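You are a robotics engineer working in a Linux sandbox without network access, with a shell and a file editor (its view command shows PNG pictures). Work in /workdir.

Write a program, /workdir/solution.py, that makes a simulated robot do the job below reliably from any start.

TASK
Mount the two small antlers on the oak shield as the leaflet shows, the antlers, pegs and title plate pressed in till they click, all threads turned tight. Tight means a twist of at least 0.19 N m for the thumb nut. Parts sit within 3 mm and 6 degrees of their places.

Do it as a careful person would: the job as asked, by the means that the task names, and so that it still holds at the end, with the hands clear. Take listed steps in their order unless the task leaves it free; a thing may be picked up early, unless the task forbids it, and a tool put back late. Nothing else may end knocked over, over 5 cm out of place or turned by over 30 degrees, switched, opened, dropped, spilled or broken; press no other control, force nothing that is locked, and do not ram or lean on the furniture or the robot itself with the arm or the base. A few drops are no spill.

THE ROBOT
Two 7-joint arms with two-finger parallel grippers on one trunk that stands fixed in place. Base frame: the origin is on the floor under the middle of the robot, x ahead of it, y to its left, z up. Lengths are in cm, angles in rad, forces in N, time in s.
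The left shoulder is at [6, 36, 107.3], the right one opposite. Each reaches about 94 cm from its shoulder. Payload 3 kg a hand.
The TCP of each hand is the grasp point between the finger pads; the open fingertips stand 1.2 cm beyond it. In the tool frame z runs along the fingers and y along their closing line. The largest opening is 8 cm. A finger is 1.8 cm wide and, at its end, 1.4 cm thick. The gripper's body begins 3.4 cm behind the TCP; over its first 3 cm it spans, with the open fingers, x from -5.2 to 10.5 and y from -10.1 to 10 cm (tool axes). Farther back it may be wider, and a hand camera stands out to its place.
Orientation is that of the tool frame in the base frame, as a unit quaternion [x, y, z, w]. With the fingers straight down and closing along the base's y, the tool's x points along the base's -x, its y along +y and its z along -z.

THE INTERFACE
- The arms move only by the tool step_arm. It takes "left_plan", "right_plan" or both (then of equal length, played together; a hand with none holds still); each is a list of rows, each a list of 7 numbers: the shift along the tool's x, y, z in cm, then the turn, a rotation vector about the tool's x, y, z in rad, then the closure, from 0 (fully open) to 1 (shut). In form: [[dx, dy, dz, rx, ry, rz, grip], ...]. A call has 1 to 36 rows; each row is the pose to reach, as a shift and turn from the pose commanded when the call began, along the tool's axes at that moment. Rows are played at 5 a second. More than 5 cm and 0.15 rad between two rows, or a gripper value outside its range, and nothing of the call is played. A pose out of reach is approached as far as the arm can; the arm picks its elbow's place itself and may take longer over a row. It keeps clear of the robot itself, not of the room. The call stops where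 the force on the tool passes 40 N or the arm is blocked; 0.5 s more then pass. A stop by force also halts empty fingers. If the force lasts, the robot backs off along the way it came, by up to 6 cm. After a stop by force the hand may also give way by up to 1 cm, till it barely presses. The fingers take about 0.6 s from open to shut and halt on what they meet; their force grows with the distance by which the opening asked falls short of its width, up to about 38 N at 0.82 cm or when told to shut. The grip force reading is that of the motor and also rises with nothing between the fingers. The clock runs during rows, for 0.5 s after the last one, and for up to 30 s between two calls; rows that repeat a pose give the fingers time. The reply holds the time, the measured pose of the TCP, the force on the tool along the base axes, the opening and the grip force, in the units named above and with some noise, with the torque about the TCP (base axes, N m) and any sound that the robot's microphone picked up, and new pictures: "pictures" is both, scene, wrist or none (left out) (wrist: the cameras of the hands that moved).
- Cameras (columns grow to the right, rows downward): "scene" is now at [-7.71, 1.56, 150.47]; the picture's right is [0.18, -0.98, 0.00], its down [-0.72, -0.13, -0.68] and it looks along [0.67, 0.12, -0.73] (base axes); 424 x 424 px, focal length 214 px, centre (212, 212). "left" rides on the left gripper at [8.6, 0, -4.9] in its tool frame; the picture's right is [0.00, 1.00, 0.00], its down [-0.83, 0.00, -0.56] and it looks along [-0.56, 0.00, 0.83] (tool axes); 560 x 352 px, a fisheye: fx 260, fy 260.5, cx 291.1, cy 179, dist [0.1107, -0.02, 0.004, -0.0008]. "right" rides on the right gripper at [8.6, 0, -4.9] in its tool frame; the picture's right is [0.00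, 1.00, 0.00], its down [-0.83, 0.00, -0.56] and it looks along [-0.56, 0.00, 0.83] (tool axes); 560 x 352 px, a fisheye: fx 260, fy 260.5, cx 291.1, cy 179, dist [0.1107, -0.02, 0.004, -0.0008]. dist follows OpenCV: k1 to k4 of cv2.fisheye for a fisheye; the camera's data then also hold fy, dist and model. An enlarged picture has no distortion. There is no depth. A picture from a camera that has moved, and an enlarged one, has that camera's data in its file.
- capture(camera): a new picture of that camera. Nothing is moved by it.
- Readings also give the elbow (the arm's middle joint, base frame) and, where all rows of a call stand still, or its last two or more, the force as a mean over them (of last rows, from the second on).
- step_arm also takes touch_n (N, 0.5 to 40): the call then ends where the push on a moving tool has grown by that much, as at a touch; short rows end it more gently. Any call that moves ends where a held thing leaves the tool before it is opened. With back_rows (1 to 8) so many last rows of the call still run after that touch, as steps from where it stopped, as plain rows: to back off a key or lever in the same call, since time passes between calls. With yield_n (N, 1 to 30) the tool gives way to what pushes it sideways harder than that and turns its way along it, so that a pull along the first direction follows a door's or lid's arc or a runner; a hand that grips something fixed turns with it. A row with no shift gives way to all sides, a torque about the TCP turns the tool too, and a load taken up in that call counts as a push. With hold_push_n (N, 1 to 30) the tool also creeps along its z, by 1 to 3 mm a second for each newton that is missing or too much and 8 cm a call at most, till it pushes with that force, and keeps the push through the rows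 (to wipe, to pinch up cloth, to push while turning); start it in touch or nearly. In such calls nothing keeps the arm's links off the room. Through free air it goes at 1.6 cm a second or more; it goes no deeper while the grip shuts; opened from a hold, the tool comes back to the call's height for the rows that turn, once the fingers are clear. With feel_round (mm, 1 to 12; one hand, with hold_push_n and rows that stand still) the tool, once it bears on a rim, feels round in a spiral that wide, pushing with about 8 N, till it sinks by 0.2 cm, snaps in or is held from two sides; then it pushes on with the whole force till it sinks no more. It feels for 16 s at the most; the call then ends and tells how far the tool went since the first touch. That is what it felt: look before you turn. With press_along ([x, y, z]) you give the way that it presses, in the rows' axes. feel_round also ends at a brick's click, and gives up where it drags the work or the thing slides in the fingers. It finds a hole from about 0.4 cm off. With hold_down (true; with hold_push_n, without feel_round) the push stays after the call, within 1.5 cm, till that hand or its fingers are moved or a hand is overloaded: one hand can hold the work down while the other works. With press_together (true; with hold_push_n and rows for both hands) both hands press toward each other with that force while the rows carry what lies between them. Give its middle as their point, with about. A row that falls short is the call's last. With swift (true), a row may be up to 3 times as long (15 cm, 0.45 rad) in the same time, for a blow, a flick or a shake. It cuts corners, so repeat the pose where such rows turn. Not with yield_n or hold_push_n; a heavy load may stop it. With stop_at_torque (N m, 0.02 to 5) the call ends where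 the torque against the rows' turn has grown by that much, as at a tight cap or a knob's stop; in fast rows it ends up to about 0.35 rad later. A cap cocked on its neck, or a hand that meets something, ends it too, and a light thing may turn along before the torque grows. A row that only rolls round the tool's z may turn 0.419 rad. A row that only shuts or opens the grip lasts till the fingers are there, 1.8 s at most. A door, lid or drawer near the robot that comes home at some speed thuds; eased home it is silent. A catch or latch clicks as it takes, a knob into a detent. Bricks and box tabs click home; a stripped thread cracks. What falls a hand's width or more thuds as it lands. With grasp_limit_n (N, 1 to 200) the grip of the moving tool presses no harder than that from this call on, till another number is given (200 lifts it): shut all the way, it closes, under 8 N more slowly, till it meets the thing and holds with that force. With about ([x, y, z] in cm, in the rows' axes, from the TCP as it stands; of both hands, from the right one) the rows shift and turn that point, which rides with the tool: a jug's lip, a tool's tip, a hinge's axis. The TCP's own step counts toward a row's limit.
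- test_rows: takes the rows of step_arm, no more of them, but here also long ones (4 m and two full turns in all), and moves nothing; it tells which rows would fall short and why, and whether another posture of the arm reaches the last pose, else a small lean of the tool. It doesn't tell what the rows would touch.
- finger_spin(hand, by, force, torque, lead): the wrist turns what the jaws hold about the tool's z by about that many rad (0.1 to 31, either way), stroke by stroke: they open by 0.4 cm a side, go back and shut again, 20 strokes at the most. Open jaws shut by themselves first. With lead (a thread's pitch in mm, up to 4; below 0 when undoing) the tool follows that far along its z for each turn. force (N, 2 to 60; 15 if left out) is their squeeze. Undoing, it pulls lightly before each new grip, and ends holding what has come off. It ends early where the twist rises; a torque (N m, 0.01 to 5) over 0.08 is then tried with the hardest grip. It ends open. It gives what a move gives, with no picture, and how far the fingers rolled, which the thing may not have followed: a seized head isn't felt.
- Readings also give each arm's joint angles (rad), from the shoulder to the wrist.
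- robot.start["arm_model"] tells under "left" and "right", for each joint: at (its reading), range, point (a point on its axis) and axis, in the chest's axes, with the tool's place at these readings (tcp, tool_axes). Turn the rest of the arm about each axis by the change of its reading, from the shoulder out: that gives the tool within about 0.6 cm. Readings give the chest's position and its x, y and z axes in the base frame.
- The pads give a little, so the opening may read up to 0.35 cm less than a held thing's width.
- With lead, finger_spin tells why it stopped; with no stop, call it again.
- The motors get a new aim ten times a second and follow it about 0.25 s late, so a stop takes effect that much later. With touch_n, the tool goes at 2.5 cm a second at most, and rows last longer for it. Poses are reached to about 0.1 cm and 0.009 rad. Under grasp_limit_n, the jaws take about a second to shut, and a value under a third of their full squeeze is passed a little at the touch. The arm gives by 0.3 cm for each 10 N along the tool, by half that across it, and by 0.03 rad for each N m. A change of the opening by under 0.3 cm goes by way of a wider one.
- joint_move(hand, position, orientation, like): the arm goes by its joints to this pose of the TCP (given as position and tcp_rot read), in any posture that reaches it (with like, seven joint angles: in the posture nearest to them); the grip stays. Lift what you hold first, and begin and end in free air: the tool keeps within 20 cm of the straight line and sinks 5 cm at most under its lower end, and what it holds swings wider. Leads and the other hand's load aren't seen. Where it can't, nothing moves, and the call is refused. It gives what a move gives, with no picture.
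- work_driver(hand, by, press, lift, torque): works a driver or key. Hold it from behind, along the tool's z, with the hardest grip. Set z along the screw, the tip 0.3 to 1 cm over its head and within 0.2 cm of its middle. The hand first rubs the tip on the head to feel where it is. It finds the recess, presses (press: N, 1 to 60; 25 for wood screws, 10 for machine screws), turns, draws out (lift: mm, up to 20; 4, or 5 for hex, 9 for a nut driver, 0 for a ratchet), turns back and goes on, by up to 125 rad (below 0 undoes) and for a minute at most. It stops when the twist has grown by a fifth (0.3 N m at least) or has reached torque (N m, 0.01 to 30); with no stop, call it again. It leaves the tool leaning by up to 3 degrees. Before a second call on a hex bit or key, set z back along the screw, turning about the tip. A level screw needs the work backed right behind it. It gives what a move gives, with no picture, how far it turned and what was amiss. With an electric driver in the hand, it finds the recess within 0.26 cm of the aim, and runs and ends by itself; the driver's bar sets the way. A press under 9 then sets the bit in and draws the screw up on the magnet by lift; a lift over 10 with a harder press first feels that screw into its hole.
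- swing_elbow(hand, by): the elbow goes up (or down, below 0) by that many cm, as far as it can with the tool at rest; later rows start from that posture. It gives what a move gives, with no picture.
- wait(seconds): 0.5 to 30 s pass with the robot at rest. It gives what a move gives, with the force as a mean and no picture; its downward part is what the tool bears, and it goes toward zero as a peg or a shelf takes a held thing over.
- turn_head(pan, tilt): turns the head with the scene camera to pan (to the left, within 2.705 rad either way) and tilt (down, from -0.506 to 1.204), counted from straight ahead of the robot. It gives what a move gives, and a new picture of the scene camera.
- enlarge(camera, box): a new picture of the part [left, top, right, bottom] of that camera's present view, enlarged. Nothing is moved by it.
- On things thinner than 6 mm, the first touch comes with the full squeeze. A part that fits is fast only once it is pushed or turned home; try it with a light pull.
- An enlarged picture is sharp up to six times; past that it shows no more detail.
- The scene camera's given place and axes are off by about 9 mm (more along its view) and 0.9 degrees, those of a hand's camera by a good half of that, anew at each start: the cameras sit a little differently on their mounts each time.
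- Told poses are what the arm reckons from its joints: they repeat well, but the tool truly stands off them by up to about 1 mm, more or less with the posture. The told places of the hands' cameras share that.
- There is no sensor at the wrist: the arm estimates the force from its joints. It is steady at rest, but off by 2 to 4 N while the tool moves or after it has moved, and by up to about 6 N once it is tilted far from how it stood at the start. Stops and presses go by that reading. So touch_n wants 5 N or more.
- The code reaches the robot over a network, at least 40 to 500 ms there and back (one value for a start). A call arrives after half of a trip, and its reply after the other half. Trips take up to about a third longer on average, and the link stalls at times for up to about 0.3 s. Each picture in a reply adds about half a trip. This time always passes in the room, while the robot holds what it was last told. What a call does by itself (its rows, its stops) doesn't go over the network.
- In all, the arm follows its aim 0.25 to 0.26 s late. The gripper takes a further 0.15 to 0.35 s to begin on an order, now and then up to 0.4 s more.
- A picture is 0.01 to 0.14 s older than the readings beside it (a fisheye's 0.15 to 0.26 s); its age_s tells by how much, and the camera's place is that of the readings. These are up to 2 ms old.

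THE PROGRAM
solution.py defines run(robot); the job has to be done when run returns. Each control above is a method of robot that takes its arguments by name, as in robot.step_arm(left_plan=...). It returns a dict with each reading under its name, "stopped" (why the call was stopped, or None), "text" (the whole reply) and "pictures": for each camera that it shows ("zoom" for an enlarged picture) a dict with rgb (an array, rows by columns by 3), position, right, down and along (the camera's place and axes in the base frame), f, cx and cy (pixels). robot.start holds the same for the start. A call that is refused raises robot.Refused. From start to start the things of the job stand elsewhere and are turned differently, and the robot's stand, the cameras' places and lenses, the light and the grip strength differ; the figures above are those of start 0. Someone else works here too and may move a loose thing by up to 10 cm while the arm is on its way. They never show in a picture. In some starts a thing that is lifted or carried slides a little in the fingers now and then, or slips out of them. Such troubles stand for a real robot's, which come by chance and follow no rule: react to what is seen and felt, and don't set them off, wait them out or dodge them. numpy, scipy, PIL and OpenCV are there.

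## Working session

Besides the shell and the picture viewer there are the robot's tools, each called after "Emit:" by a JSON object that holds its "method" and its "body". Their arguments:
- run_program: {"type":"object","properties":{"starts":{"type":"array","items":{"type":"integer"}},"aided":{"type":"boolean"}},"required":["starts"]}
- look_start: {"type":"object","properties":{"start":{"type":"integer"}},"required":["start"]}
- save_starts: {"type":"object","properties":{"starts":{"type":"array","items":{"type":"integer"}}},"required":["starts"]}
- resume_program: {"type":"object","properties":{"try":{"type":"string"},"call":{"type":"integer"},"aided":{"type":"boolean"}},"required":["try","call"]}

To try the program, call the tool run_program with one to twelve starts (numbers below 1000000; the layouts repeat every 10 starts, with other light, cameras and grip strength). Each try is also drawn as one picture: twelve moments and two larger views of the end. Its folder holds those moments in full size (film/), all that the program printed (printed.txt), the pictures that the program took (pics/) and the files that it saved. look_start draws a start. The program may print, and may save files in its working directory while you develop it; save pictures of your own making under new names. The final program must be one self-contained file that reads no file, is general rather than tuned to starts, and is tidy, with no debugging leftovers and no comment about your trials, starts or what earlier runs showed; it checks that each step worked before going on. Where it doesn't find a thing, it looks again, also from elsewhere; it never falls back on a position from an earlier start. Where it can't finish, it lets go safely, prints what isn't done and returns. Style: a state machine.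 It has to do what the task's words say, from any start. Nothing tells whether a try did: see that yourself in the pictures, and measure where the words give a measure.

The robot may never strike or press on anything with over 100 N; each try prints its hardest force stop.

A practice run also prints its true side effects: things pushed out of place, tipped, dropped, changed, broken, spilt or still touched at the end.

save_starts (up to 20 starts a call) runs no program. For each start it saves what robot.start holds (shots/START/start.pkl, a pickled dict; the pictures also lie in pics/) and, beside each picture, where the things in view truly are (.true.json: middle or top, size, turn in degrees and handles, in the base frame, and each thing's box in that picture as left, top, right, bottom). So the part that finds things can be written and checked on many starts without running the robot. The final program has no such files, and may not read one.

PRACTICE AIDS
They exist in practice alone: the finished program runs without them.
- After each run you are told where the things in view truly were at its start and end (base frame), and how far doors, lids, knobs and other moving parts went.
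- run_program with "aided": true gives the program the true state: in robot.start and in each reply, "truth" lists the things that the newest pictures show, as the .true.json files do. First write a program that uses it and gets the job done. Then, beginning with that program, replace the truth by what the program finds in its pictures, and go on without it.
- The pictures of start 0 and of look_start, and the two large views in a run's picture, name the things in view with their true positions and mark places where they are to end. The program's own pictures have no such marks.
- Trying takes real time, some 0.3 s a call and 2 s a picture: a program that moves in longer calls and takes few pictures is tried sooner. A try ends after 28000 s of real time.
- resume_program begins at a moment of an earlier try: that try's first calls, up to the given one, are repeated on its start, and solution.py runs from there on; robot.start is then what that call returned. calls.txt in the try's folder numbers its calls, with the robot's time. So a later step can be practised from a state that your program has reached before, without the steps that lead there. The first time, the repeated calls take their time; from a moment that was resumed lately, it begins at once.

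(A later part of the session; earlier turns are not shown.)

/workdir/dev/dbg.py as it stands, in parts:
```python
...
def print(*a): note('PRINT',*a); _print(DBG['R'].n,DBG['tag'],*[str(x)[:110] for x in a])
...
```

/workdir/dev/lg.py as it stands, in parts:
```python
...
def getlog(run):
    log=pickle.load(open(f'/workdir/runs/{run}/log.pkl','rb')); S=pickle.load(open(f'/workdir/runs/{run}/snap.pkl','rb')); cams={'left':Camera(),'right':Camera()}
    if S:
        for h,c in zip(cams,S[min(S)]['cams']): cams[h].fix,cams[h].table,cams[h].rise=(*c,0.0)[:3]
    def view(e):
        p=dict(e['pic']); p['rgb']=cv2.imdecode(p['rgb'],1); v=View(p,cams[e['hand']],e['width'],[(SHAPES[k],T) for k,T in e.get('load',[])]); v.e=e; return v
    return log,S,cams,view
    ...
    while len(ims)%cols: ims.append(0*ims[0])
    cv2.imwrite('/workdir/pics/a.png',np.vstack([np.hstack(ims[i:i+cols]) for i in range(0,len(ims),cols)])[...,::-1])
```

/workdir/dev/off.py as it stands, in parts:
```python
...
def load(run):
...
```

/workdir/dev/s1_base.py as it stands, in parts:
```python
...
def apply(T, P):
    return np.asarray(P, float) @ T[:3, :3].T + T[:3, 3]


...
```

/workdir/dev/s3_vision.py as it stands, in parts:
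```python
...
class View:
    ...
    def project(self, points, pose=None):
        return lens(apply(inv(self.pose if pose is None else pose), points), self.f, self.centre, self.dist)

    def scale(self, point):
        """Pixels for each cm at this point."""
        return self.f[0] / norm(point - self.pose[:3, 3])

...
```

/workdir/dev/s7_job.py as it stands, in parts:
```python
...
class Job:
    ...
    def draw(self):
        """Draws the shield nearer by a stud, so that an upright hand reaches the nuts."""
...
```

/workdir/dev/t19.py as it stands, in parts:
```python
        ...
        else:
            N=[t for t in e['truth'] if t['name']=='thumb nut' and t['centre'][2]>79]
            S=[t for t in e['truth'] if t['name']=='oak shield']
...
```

```bash
cd /workdir/runs; awk '$1>=140 && $1<=312' 027_start30/trace.txt | grep -E "plan|PRINT|multi|grasp_limit_n': 20}|==.*(set_down|hand_over|go_on)|fit nut" | cut -c1-200 | head -90
```

```text
 141       fit nut m0.97 s1.00 d [-0.   -0.03  0.  ] [ 0.  -0.1 -0. ] err [-0.06  0.02  0.04] tilt 0.2/0
 143       fit nut m0.89 s1.00 d [0.   0.02 0.01] [-0.  -0.1 -0. ] err [-0.05  0.05  0.04] tilt 0.3/0
 145       fit nut m0.89 s1.00 d [0.1  0.   0.01] [-0.   0.1 -0. ] err [0.04 0.05 0.05] tilt 0.2/0
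 147     l {'grasp_limit_n': 20} [86.42 33.61 75.62] w 2.42 F [-1.2  0.   0.8] Tz 0.24 
 148 PRINT insert: stopped in row 12 (left hand): the held thing left the tool; the commanded pose is now the measured one
 156       multi nut m0.86 s1.00 [87.36 40.31 75.2 ] [ 1.  0. -0.] 33
 156       multi nut m0.96 s1.00 [87.39 40.33 75.04] [ 1.  0. -0.] 26
 156       multi nut m0.65 s1.00 [88.25 39.71 74.  ] [ 0. -0.  1.] 0
 156       multi nut m0.67 s1.00 [88.35 39.71 73.93] [ 0.03 -0.02  1.  ] 0
 156       multi nut m0.74 s1.00 [88.37 39.55 74.02] [ 0.16 -0.13  0.98] 0
 156       multi nut m0.92 s1.00 [88.95 38.89 75.21] [ 1. -0. -0.] 113
 156       multi nut m0.90 s1.00 [89.06 38.93 75.14] [ 1.   -0.   -0.04] 140
 156       multi nut m0.58 s1.00 [88.76 39.8  75.61] [ 0. -0. -1.] 180
 156       multi nut m0.63 s1.00 [88.44 39.75 75.95] [-0.01 -0.03 -1.  ] 180
 156       multi nut m0.70 s1.00 [88.32 39.9  75.95] [-0.08 -0.2  -0.98] 179
 156       multi nut m0.58 s1.00 [87.26 38.69 75.21] [ 1. -0. -0.] 35
 156       multi nut m0.70 s1.00 [87.54 38.93 74.98] [ 1.   -0.   -0.03] 41
 156       multi nut m0.67 s1.00 [87.41 39.06 75.  ] [ 1.   -0.   -0.02] 29
 156       multi nut m0.55 s1.00 [86.82 38.87 74.55] [0.77 0.   0.64] -138
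 156       multi nut m0.57 s1.00 [87.09 38.85 74.41] [0.79 0.01 0.61] -137
 156       multi nut m0.68 s1.00 [87.42 39.06 74.23] [ 0.86 -0.08  0.51] -136
 156       multi nut m0.62 s1.00 [88.44 40.4  75.23] [ 1. -0. -0.] -147
 156       multi nut m0.65 s1.00 [88.85 40.38 75.15] [ 1.   -0.   -0.03] -138
 156       multi nut m0.68 s1.00 [88.98 40.65 75.22] [ 0.98 -0.01 -0.17] -131
 156       multi nut m0.34 s1.00 [54.81 39.33 75.22] [ 1.  0. -0.] -134
 156       multi nut m0.37 s1.00 [54.86 39.37 75.24] [1.   0.   0.01] 5
 156       multi nut m0.37 s1.00 [54.86 39.35 75.25] [1.   0.   0.03] 5
 156    plan left 2.2 w 2.4 at [89.47 14.27 74.03] G [0.4  0.   2.01] [-0.42  0.   -0.91]  spot None 16.8 s
 158       fit nut m1.00 s1.00 d [-0.11  0.03  0.  ] [-0.  0.  0.] err [-0.04  0.1   0.03] tilt 0.1/0
 160       fit nut m0.87 s1.00 d [-0.04  0.    0.  ] [-0.   0.1  0. ] err [-0.08  0.1   0.03] tilt 0.0/0
 162       fit nut m0.88 s1.00 d [0.04 0.01 0.  ] [ 0. -0.  0.] err [-0.04  0.11  0.03] tilt 0.1/0
 163     l {'grasp_limit_n': 20} [88.9 14.4 76. ] w 2.33 F [-1.7 -1.2 -1.1] Tz 0.18 
 164 PRINT insert: stopped in row 8 (left hand): the held thing left the tool; the commanded pose is now the measured one
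 173       multi nut m0.61 s1.00 [87.03 15.   74.01] [ 0. -0.  1.] 0
 173       multi nut m0.67 s1.00 [86.99 14.98 74.13] [0.01 0.03 1.  ] -1
 173       multi nut m0.64 s1.00 [87.22 15.19 74.08] [0.18 0.21 0.96] -2
 173       multi nut m0.57 s1.00 [87.45 15.4  75.61] [-0.  0. -1.] 180
 173       multi nut m0.62 s1.00 [86.94 14.93 76.51] [ 0.01  0.   -1.  ] -180
 173       multi nut m0.65 s1.00 [86.99 14.87 76.58] [ 0.06  0.07 -1.  ] -179
 173       multi nut m0.84 s1.00 [88.07 15.15 75.21] [ 1.  0. -0.] -165
 173       multi nut m0.79 s1.00 [88.08 15.19 75.21] [ 1.    0.   -0.03] -166
 173       multi nut m0.79 s1.00 [88.08 15.19 75.22] [ 1.    0.01 -0.04] -151
 173       multi nut m0.72 s1.00 [85.93 14.74 75.22] [1. 0. 0.] -173
 173       multi nut m0.75 s1.00 [85.93 14.77 75.19] [1.   0.   0.03] -174
 173       multi nut m0.74 s1.00 [85.93 14.76 75.18] [1.   0.02 0.03] 162
 173       multi nut m0.55 s1.00 [86.78 15.36 75.22] [1. 0. 0.] 123
 173       multi nut m0.66 s1.00 [86.77 15.44 74.56] [ 1.    0.   -0.02] -54
 173       multi nut m0.62 s1.00 [86.69 15.63 74.95] [ 0.97  0.03 -0.23] -55
 173       multi nut m0.80 s1.00 [66.   -7.61 77.47] [ 1. -0.  0.] 104
 173       multi nut m0.73 s0.90 [66.03 -7.58 77.53] [ 1. -0. -0.] -141
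 173       multi nut m0.69 s1.00 [66.1  -7.53 77.75] [ 0.99 -0.   -0.13] -108
 173       multi nut m0.62 s0.92 [63.45 -3.17 77.69] [1. 0. 0.] 176
 173       multi nut m0.62 s0.88 [63.37 -3.31 77.61] [1.   0.   0.01] -158
 173       multi nut m0.66 s0.86 [63.48 -3.34 77.5 ] [0.99 0.   0.11] -155
 173       multi nut m0.80 s1.00 [65.07 -1.25 77.15] [ 0.77 -0.    0.64] -1
 173       multi nut m0.74 s1.00 [63.85 -1.12 77.56] [0.71 0.01 0.7 ] 1
 173       multi nut m0.82 s1.00 [63.75 -1.06 77.53] [0.64 0.04 0.77] 1
 173    plan left 5.3 w 2.4 at [88.07 15.15 75.21] G [-0.41  0.    1.34] [ 0.91  0.   -0.42]  spot [80.5  40.2  74.55] 23.2 s
 175       fit nut m0.78 s1.00 d [-0.01 -0.01  0.  ] [ 0.  -0.1 -0. ] err [-0.03  0.1   0.01] tilt 90.2/90
 177       fit nut m0.56 s1.00 d [-0.08 -0.01  0.  ] [ 0.  -0.1  4. ] err [-0.11  0.09  0.01] tilt 90.2/90
 177       fit nut m0.56 s1.00 d [-0.08 -0.01  0.  ] [ 0.  -0.1  4. ] err [-0.11  0.09  0.01] tilt 90.2/90
 185       multi nut m0.59 s1.00 [87.11 15.04 74.  ] [ 0. -0.  1.] 0
 185       multi nut m0.68 s1.00 [86.95 14.98 74.18] [-0.01  0.04  1.  ] -1
 185       multi nut m0.68 s1.00 [87.05 15.11 74.15] [0.05 0.15 0.99] -1
 185       multi nut m0.52 s1.00 [87.43 15.37 75.61] [-0.  0. -1.] -180
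 185       multi nut m0.63 s1.00 [86.99 14.92 76.43] [ 0.01  0.03 -1.  ] -180
 185       multi nut m0.66 s1.00 [86.89 14.76 76.41] [-0.05  0.16 -0.99] 179
 185       multi nut m0.60 s1.00 [87.97 15.68 75.22] [ 1.  0. -0.] -140
 185       multi nut m0.60 s1.00 [87.98 15.7  75.25] [ 1.    0.   -0.05] -140
 185       multi nut m0.66 s1.00 [87.94 15.79 75.38] [ 0.99 -0.   -0.15] -136
 185       multi nut m0.64 s1.00 [86.14 14.56 75.21] [ 1.  0. -0.] 28
 185       multi nut m0.63 s1.00 [86.16 14.54 75.18] [ 1.    0.   -0.01] 45
 185       multi nut m0.60 s1.00 [86.22 14.55 75.21] [ 0.98  0.   -0.18] 30
 185       multi nut m0.58 s1.00 [65.14 -8.76 76.67] [ 0.77 -0.    0.64] -146
 185       multi nut m0.59 s1.00 [65.15 -8.7  76.71] [ 0.77 -0.    0.64] -146
 185       multi nut m0.70 s1.00 [65.12 -8.59 76.71] [ 0.74 -0.13  0.66] -147
 185       multi nut m0.47 s1.00 [87.21 13.97 75.22] [ 1. -0. -0.] 101
 185       multi nut m0.54 s1.00 [87.31 13.93 75.34] [ 1.    0.   -0.06] 108
 185       multi nut m0.51 s1.00 [87.15 13.97 75.58] [ 0.96  0.01 -0.29] 102
 185       multi nut m0.60 s1.00 [86.58 15.91 75.21] [ 1. -0. -0.] -85
 185       multi nut m0.59 s1.00 [86.97 15.94 75.04] [ 1.    0.   -0.04] -72
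 185       multi nut m0.59 s1.00 [87.05 15.97 75.18] [ 0.99  0.02 -0.13] -68
 185       multi nut m0.54 s0.96 [66.13 -1.62 77.52] [ 1. -0.  0.] -14
 185       multi nut m0.60 s0.86 [66.54 -2.23 77.04] [ 1.    0.   -0.02] 157
 185       multi nut m0.65 s1.00 [66.17 -2.53 77.21] [ 0.95  0.   -0.31] 148
 185    plan left 1.6 w 2.4 at [87.05 15.11 74.15] G [-0.25  0.    2.07] [ 0.26  0.   -0.97]  spot None 20.8 s
 187       fit nut m0.44 s1.00 d [0.16 0.03 0.  ] [ 0. -0. -0.] err [-0.14  0.12 -0.26] tilt 9.2/90
 187       fit nut m0.46 s1.00 d [0.16 0.03 0.  ] [ 0. -0.  0.] err [-0.14  0.11 -0.26] tilt 9.2/90
 195       multi nut m0.82 s1.00 [88.07 15.15 75.21] [ 1.  0. -0.] -165
 195       multi nut m0.83 s1.00 [88.08 15.17 75.22] [ 1.    0.   -0.03] -164
```

```bash
cd /workdir/runs; awk '$1>=455' 027_start30/trace.txt | grep -E "plan|PRINT|==.*(set_down|hand_over|go_on)" | cut -c1-170 | head -50; awk '$1>=290 && $1<=306' 027_start33/trace.txt | grep plan
```

```text
 457    plan left 7.6 w 2.4 at [87.39 40.33 75.16] G [0.43 0.   1.03] [-0.97  0.    0.26]  spot [78.   47.7  75.22] 2.3 s
 464 == nut.set_down tries 0 t 2032.7
 472    plan left 3.4 w 2.4 at [78.1  47.97 75.22] G [0.34 0.   1.44] [-0.77  0.   -0.64]  spot None 0.4 s
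 484    plan left 3.4 w 2.4 at [78.13 47.94 75.21] G [-0.34  0.    1.44] [ 0.77  0.   -0.64]  spot None 15.6 s
 500    plan left 3.4 w 2.4 at [78.12 47.95 75.21] G [-0.34  0.    1.44] [ 0.77  0.   -0.64]  spot None 13.5 s
 515    plan left 3.4 w 2.4 at [78.15 47.93 75.2 ] G [-0.34  0.    1.44] [ 0.77  0.   -0.64]  spot None 12.6 s
 525    plan left 3.4 w 2.4 at [78.11 47.95 75.22] G [0.34 0.   1.44] [-0.77  0.   -0.64]  spot None 12.0 s
 537    plan left 3.4 w 2.4 at [78.14 47.95 75.21] G [0.34 0.   1.44] [-0.77  0.   -0.64]  spot None 11.9 s
 547    plan left 3.4 w 2.4 at [78.15 47.93 75.21] G [0.34 0.   1.44] [-0.77  0.   -0.64]  spot None 12.3 s
 557    plan left 3.4 w 2.4 at [78.15 47.93 75.21] G [0.34 0.   1.44] [-0.77  0.   -0.64]  spot None 11.7 s
 567    plan left 3.4 w 2.4 at [78.16 47.93 75.2 ] G [0.34 0.   1.44] [-0.77  0.   -0.64]  spot None 12.1 s
 577    plan left 3.4 w 2.4 at [78.14 47.94 75.21] G [0.34 0.   1.44] [-0.77  0.   -0.64]  spot None 11.6 s
 587    plan left 3.4 w 2.4 at [78.15 47.91 75.21] G [0.34 0.   1.44] [-0.77  0.   -0.64]  spot None 11.4 s
 597    plan left 3.4 w 2.4 at [78.14 47.91 75.21] G [0.34 0.   1.44] [-0.77  0.   -0.64]  spot None 11.7 s
 607    plan left 3.4 w 2.4 at [78.15 47.91 75.21] G [0.34 0.   1.44] [-0.77  0.   -0.64]  spot None 11.9 s
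 617    plan left 3.4 w 2.4 at [78.13 47.94 75.22] G [-0.34  0.    1.44] [ 0.77  0.   -0.64]  spot None 12.3 s
 627    plan left 3.4 w 2.4 at [78.16 47.92 75.21] G [0.34 0.   1.44] [-0.77  0.   -0.64]  spot None 12.4 s
 637    plan left 3.4 w 2.4 at [78.15 47.92 75.21] G [-0.34  0.    1.44] [ 0.77  0.   -0.64]  spot None 11.8 s
 647    plan left 3.4 w 2.4 at [78.17 47.93 75.2 ] G [0.34 0.   1.44] [-0.77  0.   -0.64]  spot None 11.6 s
 657    plan left 3.4 w 2.4 at [78.16 47.93 75.21] G [0.34 0.   1.44] [-0.77  0.   -0.64]  spot None 11.9 s
 667    plan left 3.4 w 2.4 at [78.16 47.93 75.21] G [0.34 0.   1.44] [-0.77  0.   -0.64]  spot None 12.1 s
 670 PRINT not mounted: nut, collar, collar, plate, peg, peg, peg, forked antler, three-point antler
 298    plan left 15.3 w 2.4 at [90.21 13.7  74.01] G [-2.8   0.    2.31] [ 0.57  0.   -0.82] HAND spot [68.9  -9.89 84.96] 9.5 s
```

```bash
cd /workdir/runs; awk '$1>=472 && $1<=526' 027_start30/trace.txt | grep -E "fit nut|^ *[0-9]+ +l " | cut -c1-170 | head -24; cd ../dev; cat lz.py | head -20; python3 - <<'EOF'
from lg import *
log,S,cams,view=getlog('027_start30')
ims=[]
for e in log:
    if e['n'] in (150,152,155,175,177,187,474,476,486,488,517,527):
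        v=view(e); t=[t for t in e['truth'] if t['name']=='thumb nut' and t['centre'][2]<79]
        t=min(t,key=lambda t:norm(np.array(t['centre'])-apply(v.pose,[0,0,15]))); c=np.array(t['centre']); uv=v.project(c); r=2.6*v.scale(c); z=300/(2*r)
        fits=[f for f in e['fits'] if f[0]=='nut']
        im=draw(v,[(SHAPES['nut'],f[2]) for f in fits[-1:]],zoom=z); ims.append(cv2.getRectSubPix(im,(300,300),tuple(map(float,(uv+.5)*z)))); cv2.putText(ims[-1],f"{e['n']} {t['tilt']} {fits[-1][3] if fits else 0:.2f}",(4,16),0,.55,(255,255,0),1)
while len(ims)%4: ims.append(0*ims[0])
cv2.imwrite('/workdir/pics/a.png',np.vstack([np.hstack(ims[i:i+4]) for i in range(0,len(ims),4)])[...,::-1])
EOF
```

```text
 472       fit nut m0.81 s1.00 d [ 0.08  0.27 -0.  ] [-0.   0.  -1.4] err [-0.02  0.07  0.02] tilt 90.0/90
 474       fit nut m0.64 s1.00 d [-0.   -0.03 -0.  ] [0.2 0.  5.5] err [-0.02  0.04  0.02] tilt 90.2/90
 474       fit nut m0.64 s1.00 d [-0.   -0.03 -0.  ] [0.2 0.  5.7] err [-0.02  0.04  0.02] tilt 90.2/90
 475     l {'touch_n': 8} [78.29 44.23 78.15] w 3.51 F [1.7 0.6 0.1] Tz 0.18 
 476       fit nut m0.61 s1.00 d [-0.01 -0.11  0.  ] [ 0.1 -0.  -7. ] err [-0.03 -0.07  0.02] tilt 90.3/90
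 476       fit nut m0.61 s1.00 d [-0.01 -0.11  0.  ] [ 0.1 -0.  -7. ] err [-0.03 -0.07  0.02] tilt 90.3/90
 486       fit nut m0.62 s1.00 d [-0.02 -0.01 -0.  ] [ 0.2 -0.  -5.5] err [-0.03  0.04  0.01] tilt 90.2/90
 486       fit nut m0.63 s1.00 d [-0.04 -0.01 -0.  ] [0.2 0.  8. ] err [-0.05  0.04  0.01] tilt 90.2/90
 487     l {'touch_n': 8} [77.64 44.28 78.18] w 3.53 F [0.7 0.2 0.3] Tz -0.02 
 488       fit nut m0.66 s1.00 d [-0.01 -0.11  0.  ] [ 0.1 -0.   3.8] err [-0.03 -0.07  0.01] tilt 90.3/90
 488       fit nut m0.68 s1.00 d [-0.   -0.11  0.  ] [ 0.1 -0.   3.8] err [-0.03 -0.07  0.01] tilt 90.3/90
 489     l {'touch_n': 8} [78.1  46.41 75.52] w 3.53 F [1.3 0.2 1.2] Tz 0.09 
 490     l {'touch_n': 8} [77.96 46.32 75.55] w 3.53 F [ 1.7  0.6 -1.3] Tz 0.02 
 491     l {'touch_n': 8} [78.06 46.4  75.51] w 3.53 F [ 0.5 -0.7  0.6] Tz -0.01 
 492       fit nut m0.54 s1.00 d [-0.   -0.06  0.  ] [ 0.1 -0.   1.5] err [-0.03 -0.13  0.01] tilt 90.4/90
 492       fit nut m0.54 s1.00 d [-0.   -0.06  0.  ] [ 0.1 -0.   1.5] err [-0.03 -0.13  0.01] tilt 90.4/90
 502       fit nut m0.66 s1.00 d [-0.02  0.01 -0.  ] [0.2 0.  5.8] err [-0.02  0.06  0.01] tilt 90.3/90
 502       fit nut m0.66 s1.00 d [-0.02  0.01 -0.  ] [0.2 0.  5.8] err [-0.02  0.06  0.01] tilt 90.3/90
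 503     l {'touch_n': 8} [78.29 44.15 78.13] w 3.51 F [ 1.5  0.7 -0.1] Tz 0.2 
 504       fit nut m0.63 s1.00 d [ 0.03 -0.11  0.  ] [ 0.1 -0.  -6.8] err [ 0.01 -0.06  0.01] tilt 90.4/90
 504       fit nut m0.63 s1.00 d [ 0.03 -0.11  0.  ] [ 0.1 -0.  -6.8] err [ 0.   -0.06  0.01] tilt 90.4/90
 505     l {'touch_n': 8} [78.08 46.44 75.59] w 3.51 F [ 2.2  1.  -0.4] Tz 0.16 
 506     l {'touch_n': 8} [78.05 46.44 75.51] w 3.51 F [ 1.5  0.  -0.5] Tz 0.08 
 507       fit nut m0.48 s1.00 d [-0.02 -0.06  0.  ] [ 0.1 -0.   0.8] err [-0.01 -0.11  0.01] tilt 90.5/90
"""lz.py RUN kind n n n ... : crops round the fit of kind"""
from lg import *
log,S,cams,view=getlog(sys.argv[1]); ims=[]
for a in sys.argv[2:]:
    kind,n=a.split(':'); e=[e for e in log if e['n']==int(n)][0]; v=view(e)
    fs=[f for f in e['fits'] if f[0].startswith(kind)]; f=max(fs,key=lambda f:f[3]); sh=SHAPES[f[0]]
    z=5; im=draw(v,[(sh,f[2])],zoom=z); c=v.project(apply(f[2],sh.middle))*z; h=max(40,1.25*sh.radius*v.scale(apply(f[2],sh.middle)))*z
    im=cv2.copyMakeBorder(im,900,900,900,900,0)[int(c[1]-h)+900:int(c[1]+h)+900,int(c[0]-h)+900:int(c[0]+h)+900]
    im=cv2.resize(im,(480,480),interpolation=cv2.INTER_AREA); cv2.putText(im,a+f' {f[3]:.2f}',(4,16),0,.55,(255,255,0),1); ims.append(im)
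cols=min(4,len(ims))
while len(ims)%cols: ims.append(0*ims[0])
cv2.imwrite('/workdir/pics/a.png',np.vstack([np.hstack(ims[i:i+cols]) for i in range(0,len(ims),cols)])[...,::-1])
```

View /workdir/pics/a.png

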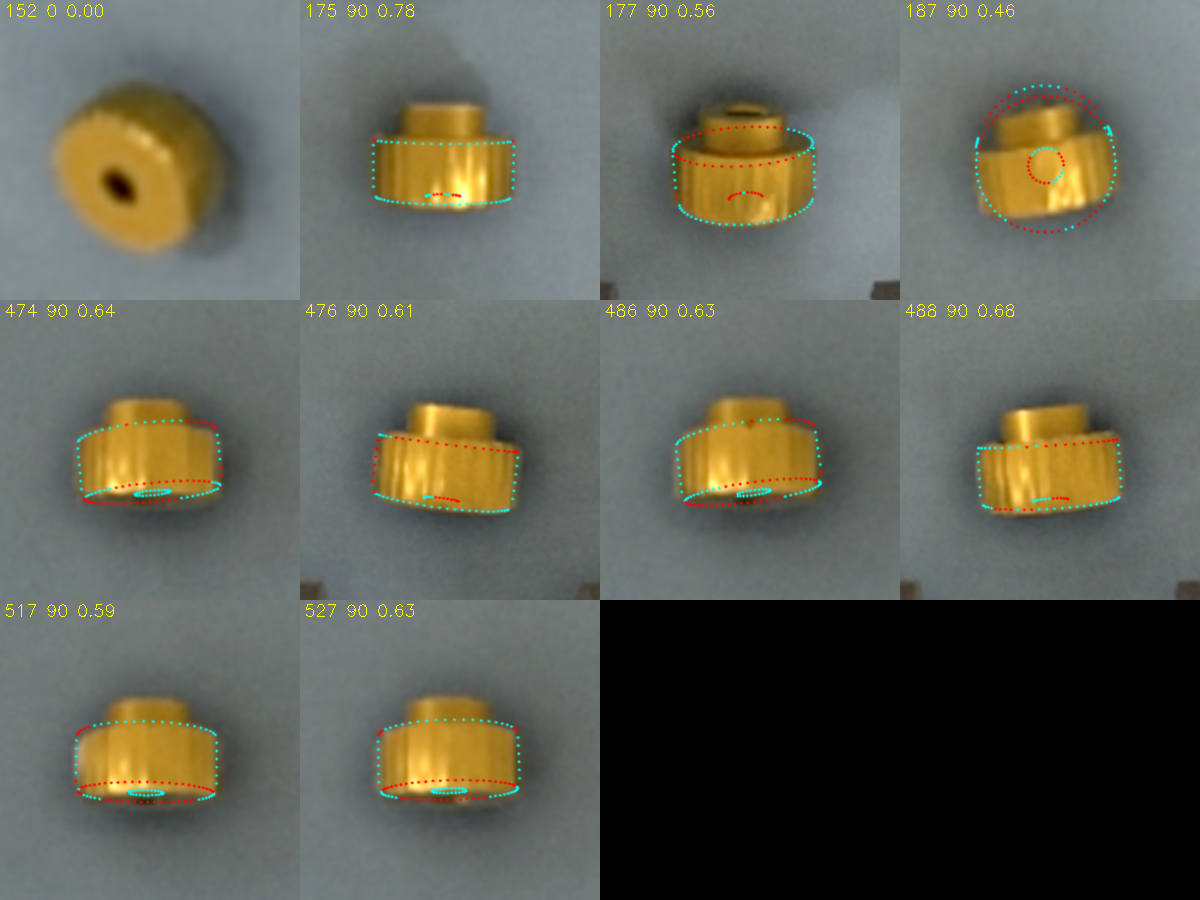

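```bash
cd /workdir/dev; python3 - <<'EOF'
import pickle
log=pickle.load(open('/workdir/runs/027_start31/log.pkl','rb')); last=None
for e in log:
    S=[t for t in e['truth'] if t['name']=='oak shield']
    if S:
        t=S[0]; k=(round(t['centre'][0]),round(t['centre'][1]),t['centre'][2],t['tilt'],round(t['yaw']/3))
        if k!=last: print(e['n'],e['tag'],t['centre'],t['yaw'],t['tilt'])
        last=k
EOF
cd ../runs;  awk '$1>=219 && $1<=240' 027_start31/trace.txt | grep -v multi | cut -c1-210 | head -30; awk '$1>=445 && $1<=462' 027_start31/trace.txt | grep -v multi | cut -c1-210 | head -34
```

```text
3 pad.survey [81.3, 17.2, 77.5] -87.0 0
66 pad.draw [75.5, 19.6, 77.5] -108.0 0
185 nut.insert [75.4, 19.6, 77.5] -108.0 0
201 nut.screw [75.5, 19.7, 77.5] -109.0 0
238 nut.insert [76.0, 19.9, 78.7] -105.0 7
242 nut.check [77.1, 21.5, 77.7] -101.0 1
327 nut.screw [77.2, 21.9, 77.7] -104.0 1
408 plate.insert [77.1, 22.9, 77.7] -107.0 1
 219     l {'by': 15.0, 'force': 20, 'torque': 0.25, 'lead': 1.0} [82.68 23.93 81.65] w 3.72 F [-0.9 -1.1 -0.3] Tz 0.17 fingers rolled: 4.974 | strokes: 5 | stopped: the twist at the wrist rose to the torque as
 219 PRINT screw: the nut does not come tight
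 219 == nut.recover tries 1 t 717.9
 220     l {'grasp_limit_n': 200.0} [82.68 23.93 81.65] w 4.7 F [-0.4 -1.4 -0.6] Tz 0.16 
 221 == nut.choose tries 1 t 722.1
 228    plan left 0.7 w 2.4 at [82.81 23.94 79.74] G [0.04 0.   1.6 ] [-0.09  0.   -1.  ]  spot None 17.7 s
 228 == nut.pick tries 1 t None
 230       fit nut m0.96 s1.00 d [-0.01 -0.   -0.  ] [0.1 0.1 0. ] err [0.07 0.03 0.04] tilt 2.7/0
 231     l {'touch_n': 8} [82.33 24.14 84.72] w 3.51 F [-0.4 -0.1 -0.3] Tz 0.29 
 232       fit nut m0.97 s1.00 d [ 0. -0. -0.] [ 0.   0.2 -0. ] err [0.07 0.03 0.04] tilt 2.5/0
 233     l {'touch_n': 8} [82.77 23.98 81.24] w 3.51 F [ 0.7  0.  -1.5] Tz 0.15 
 234       fit nut m0.84 s1.00 d [ 0.12 -0.11  0.01] [-0.   0.2  0. ] err [ 0.2  -0.08  0.05] tilt 2.3/0
 235     l {'touch_n': 8} [82.79 23.86 81.22] w 3.51 F [ 1.5 -0.1 -1.2] Tz 0.08 
 236     l {'grasp_limit_n': 20} [82.78 23.84 81.21] w 2.42 F [ 1.2  0.  -2. ] Tz 0.11 
 236 == nut.insert tries 1 t 756.6
 238       fit nut m0.77 s0.79 d [-0.27  0.31 -0.12] [ 0.2 -0.   0. ] err [-0.19  0.18  0.24] tilt 0.6/7
 238       fit shield m0.26 s0.63 d [ 0.36 -0.31  0.  ] [-0.  0. -0.] err [-0.03 -0.45 -1.2 ] tilt 0.0/7
 238       fit shield m0.37 s0.63 d [ 0.43 -0.81  0.01] [-0.  -0.   2.7] err [ 0.04 -0.96 -1.19] tilt 0.0/7
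 239     l {} [82.91 24.04 92.09] w 1.64 F [-0.3  0.3  0.6] Tz 0.18 stopped in row 5 (left hand): the held thing left the tool; cp is now the measured one
 239 PRINT insert: stopped in row 5 (left hand): the held thing left the tool; the commanded pose is now the measured one
 239 == nut.recover tries 2 t 761.4
 239 == nut.release tries 2 t 761.4
 240     l {'grasp_limit_n': 200.0} [82.91 24.04 91.98] w 3.09 F [0.1 0.5 1. ] Tz 0.23 
 445     l {'touch_n': 6} [75.08 30.33 80.52] w 2.21 F [ 2.2 -0.2 -0.1] Tz 0.19 stopped in row 3 (left hand): TOUCH
 446       fit peg m0.71 s0.75 d [-0.2   0.21  0.02] [2.1 2.4 0. ] err [-0.1   0.22  0.01] tilt 4.0/2
 446       fit shield m0.66 s0.50 d [ 0.01 -0.05  0.04] [-0.1  0.1  0.5] err [ 0.07 -0.35 -0.16] tilt 0.1/1
 446       fit shield m0.67 s0.50 d [ 0.01 -0.05  0.04] [-0.1  0.1  0.5] err [ 0.08 -0.34 -0.16] tilt 0.1/1
 448       fit peg m0.83 s0.85 d [ 0.19 -0.2   0.03] [-3.8 -3.5 -0. ] err [0.07 0.02 0.14] tilt 1.3/2
 448       fit shield m0.68 s0.54 d [-0.04  0.13  0.05] [-0.1  0.1 -0.5] err [ 0.03 -0.22 -0.15] tilt 0.2/1
 448       fit shield m0.66 s0.54 d [-0.03  0.14  0.06] [-0.1  0.1 -0.6] err [ 0.04 -0.21 -0.14] tilt 0.2/1
 451       fit peg m0.85 s0.86 d [-0.09  0.05  0.03] [-0.4  0.1  0. ] err [0.   0.01 0.15] tilt 0.5/1
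 451       fit shield m0.69 s0.51 d [-0.05 -0.01  0.03] [-0.1  0.1  0.3] err [-0.03 -0.24 -0.17] tilt 0.1/1
 451       fit shield m0.69 s0.51 d [-0.05 -0.01  0.03] [-0.1  0.1  0.3] err [-0.03 -0.24 -0.17] tilt 0.1/1
 454     l {'touch_n': 6} [74.84 29.87 81.32] w 2.21 F [-0.2 -1.  -0.5] Tz 0.12 stopped in row 3 (left hand): TOUCH
 455     l {'hold_push_n': 8.0, 'feel_round': 3.0} [74.93 30.33 80.54] w 2.21 F [ 0.3 -1.5  2. ] Tz 0.25 the left tool went since the first touch: [0.07, 0.46, -0.75] | stopped in row 3 (left hand): it sank and
 456     l {'touch_n': 6} [74.94 30.33 80.51] w 2.21 F [ 0.5 -1.6 -0.1] Tz 0.23 stopped in row 3 (left hand): TOUCH
 457       fit peg m0.69 s0.77 d [-0.06  0.09  0.04] [1.4 1.5 0. ] err [-0.11  0.21  0.1 ] tilt 1.8/2
 457       fit peg m0.73 s0.80 d [-0.14  0.16  0.15] [ 0.9  1.1 -0.1] err [-0.19  0.28  0.21] tilt 1.2/2
 457       fit shield m0.65 s0.50 d [ 0.06 -0.05  0.04] [-0.1  0.1  0.4] err [ 0.03 -0.3  -0.16] tilt 0.2/1
 457       fit shield m0.62 s0.51 d [ 0.04 -0.03  0.05] [-0.1  0.1  0.2] err [ 0.01 -0.27 -0.15] tilt 0.2/1
 459       fit peg m0.87 s0.86 d [ 0.17 -0.16  0.01] [-3.3 -3.1 -0.1] err [0.04 0.07 0.18] tilt 2.7/2
 459       fit shield m0.70 s0.54 d [-0.02  0.06  0.04] [-0.1  0.1 -0.4] err [-0.   -0.24 -0.16] tilt 0.2/1
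 462       fit peg m0.79 s0.86 d [-0.06  0.07  0.01] [-0.1 -0.1 -0. ] err [-0.04  0.03  0.21] tilt 0.1/0
 462       fit shield m0.62 s0.51 d [-0.02 -0.06  0.04] [-0.2  0.1  0.5] err [-0.02 -0.31 -0.16] tilt 0.2/1
 462       fit shield m0.62 s0.51 d [-0.02 -0.06  0.04] [-0.2  0.1  0.5] err [-0.02 -0.31 -0.16] tilt 0.2/1
```

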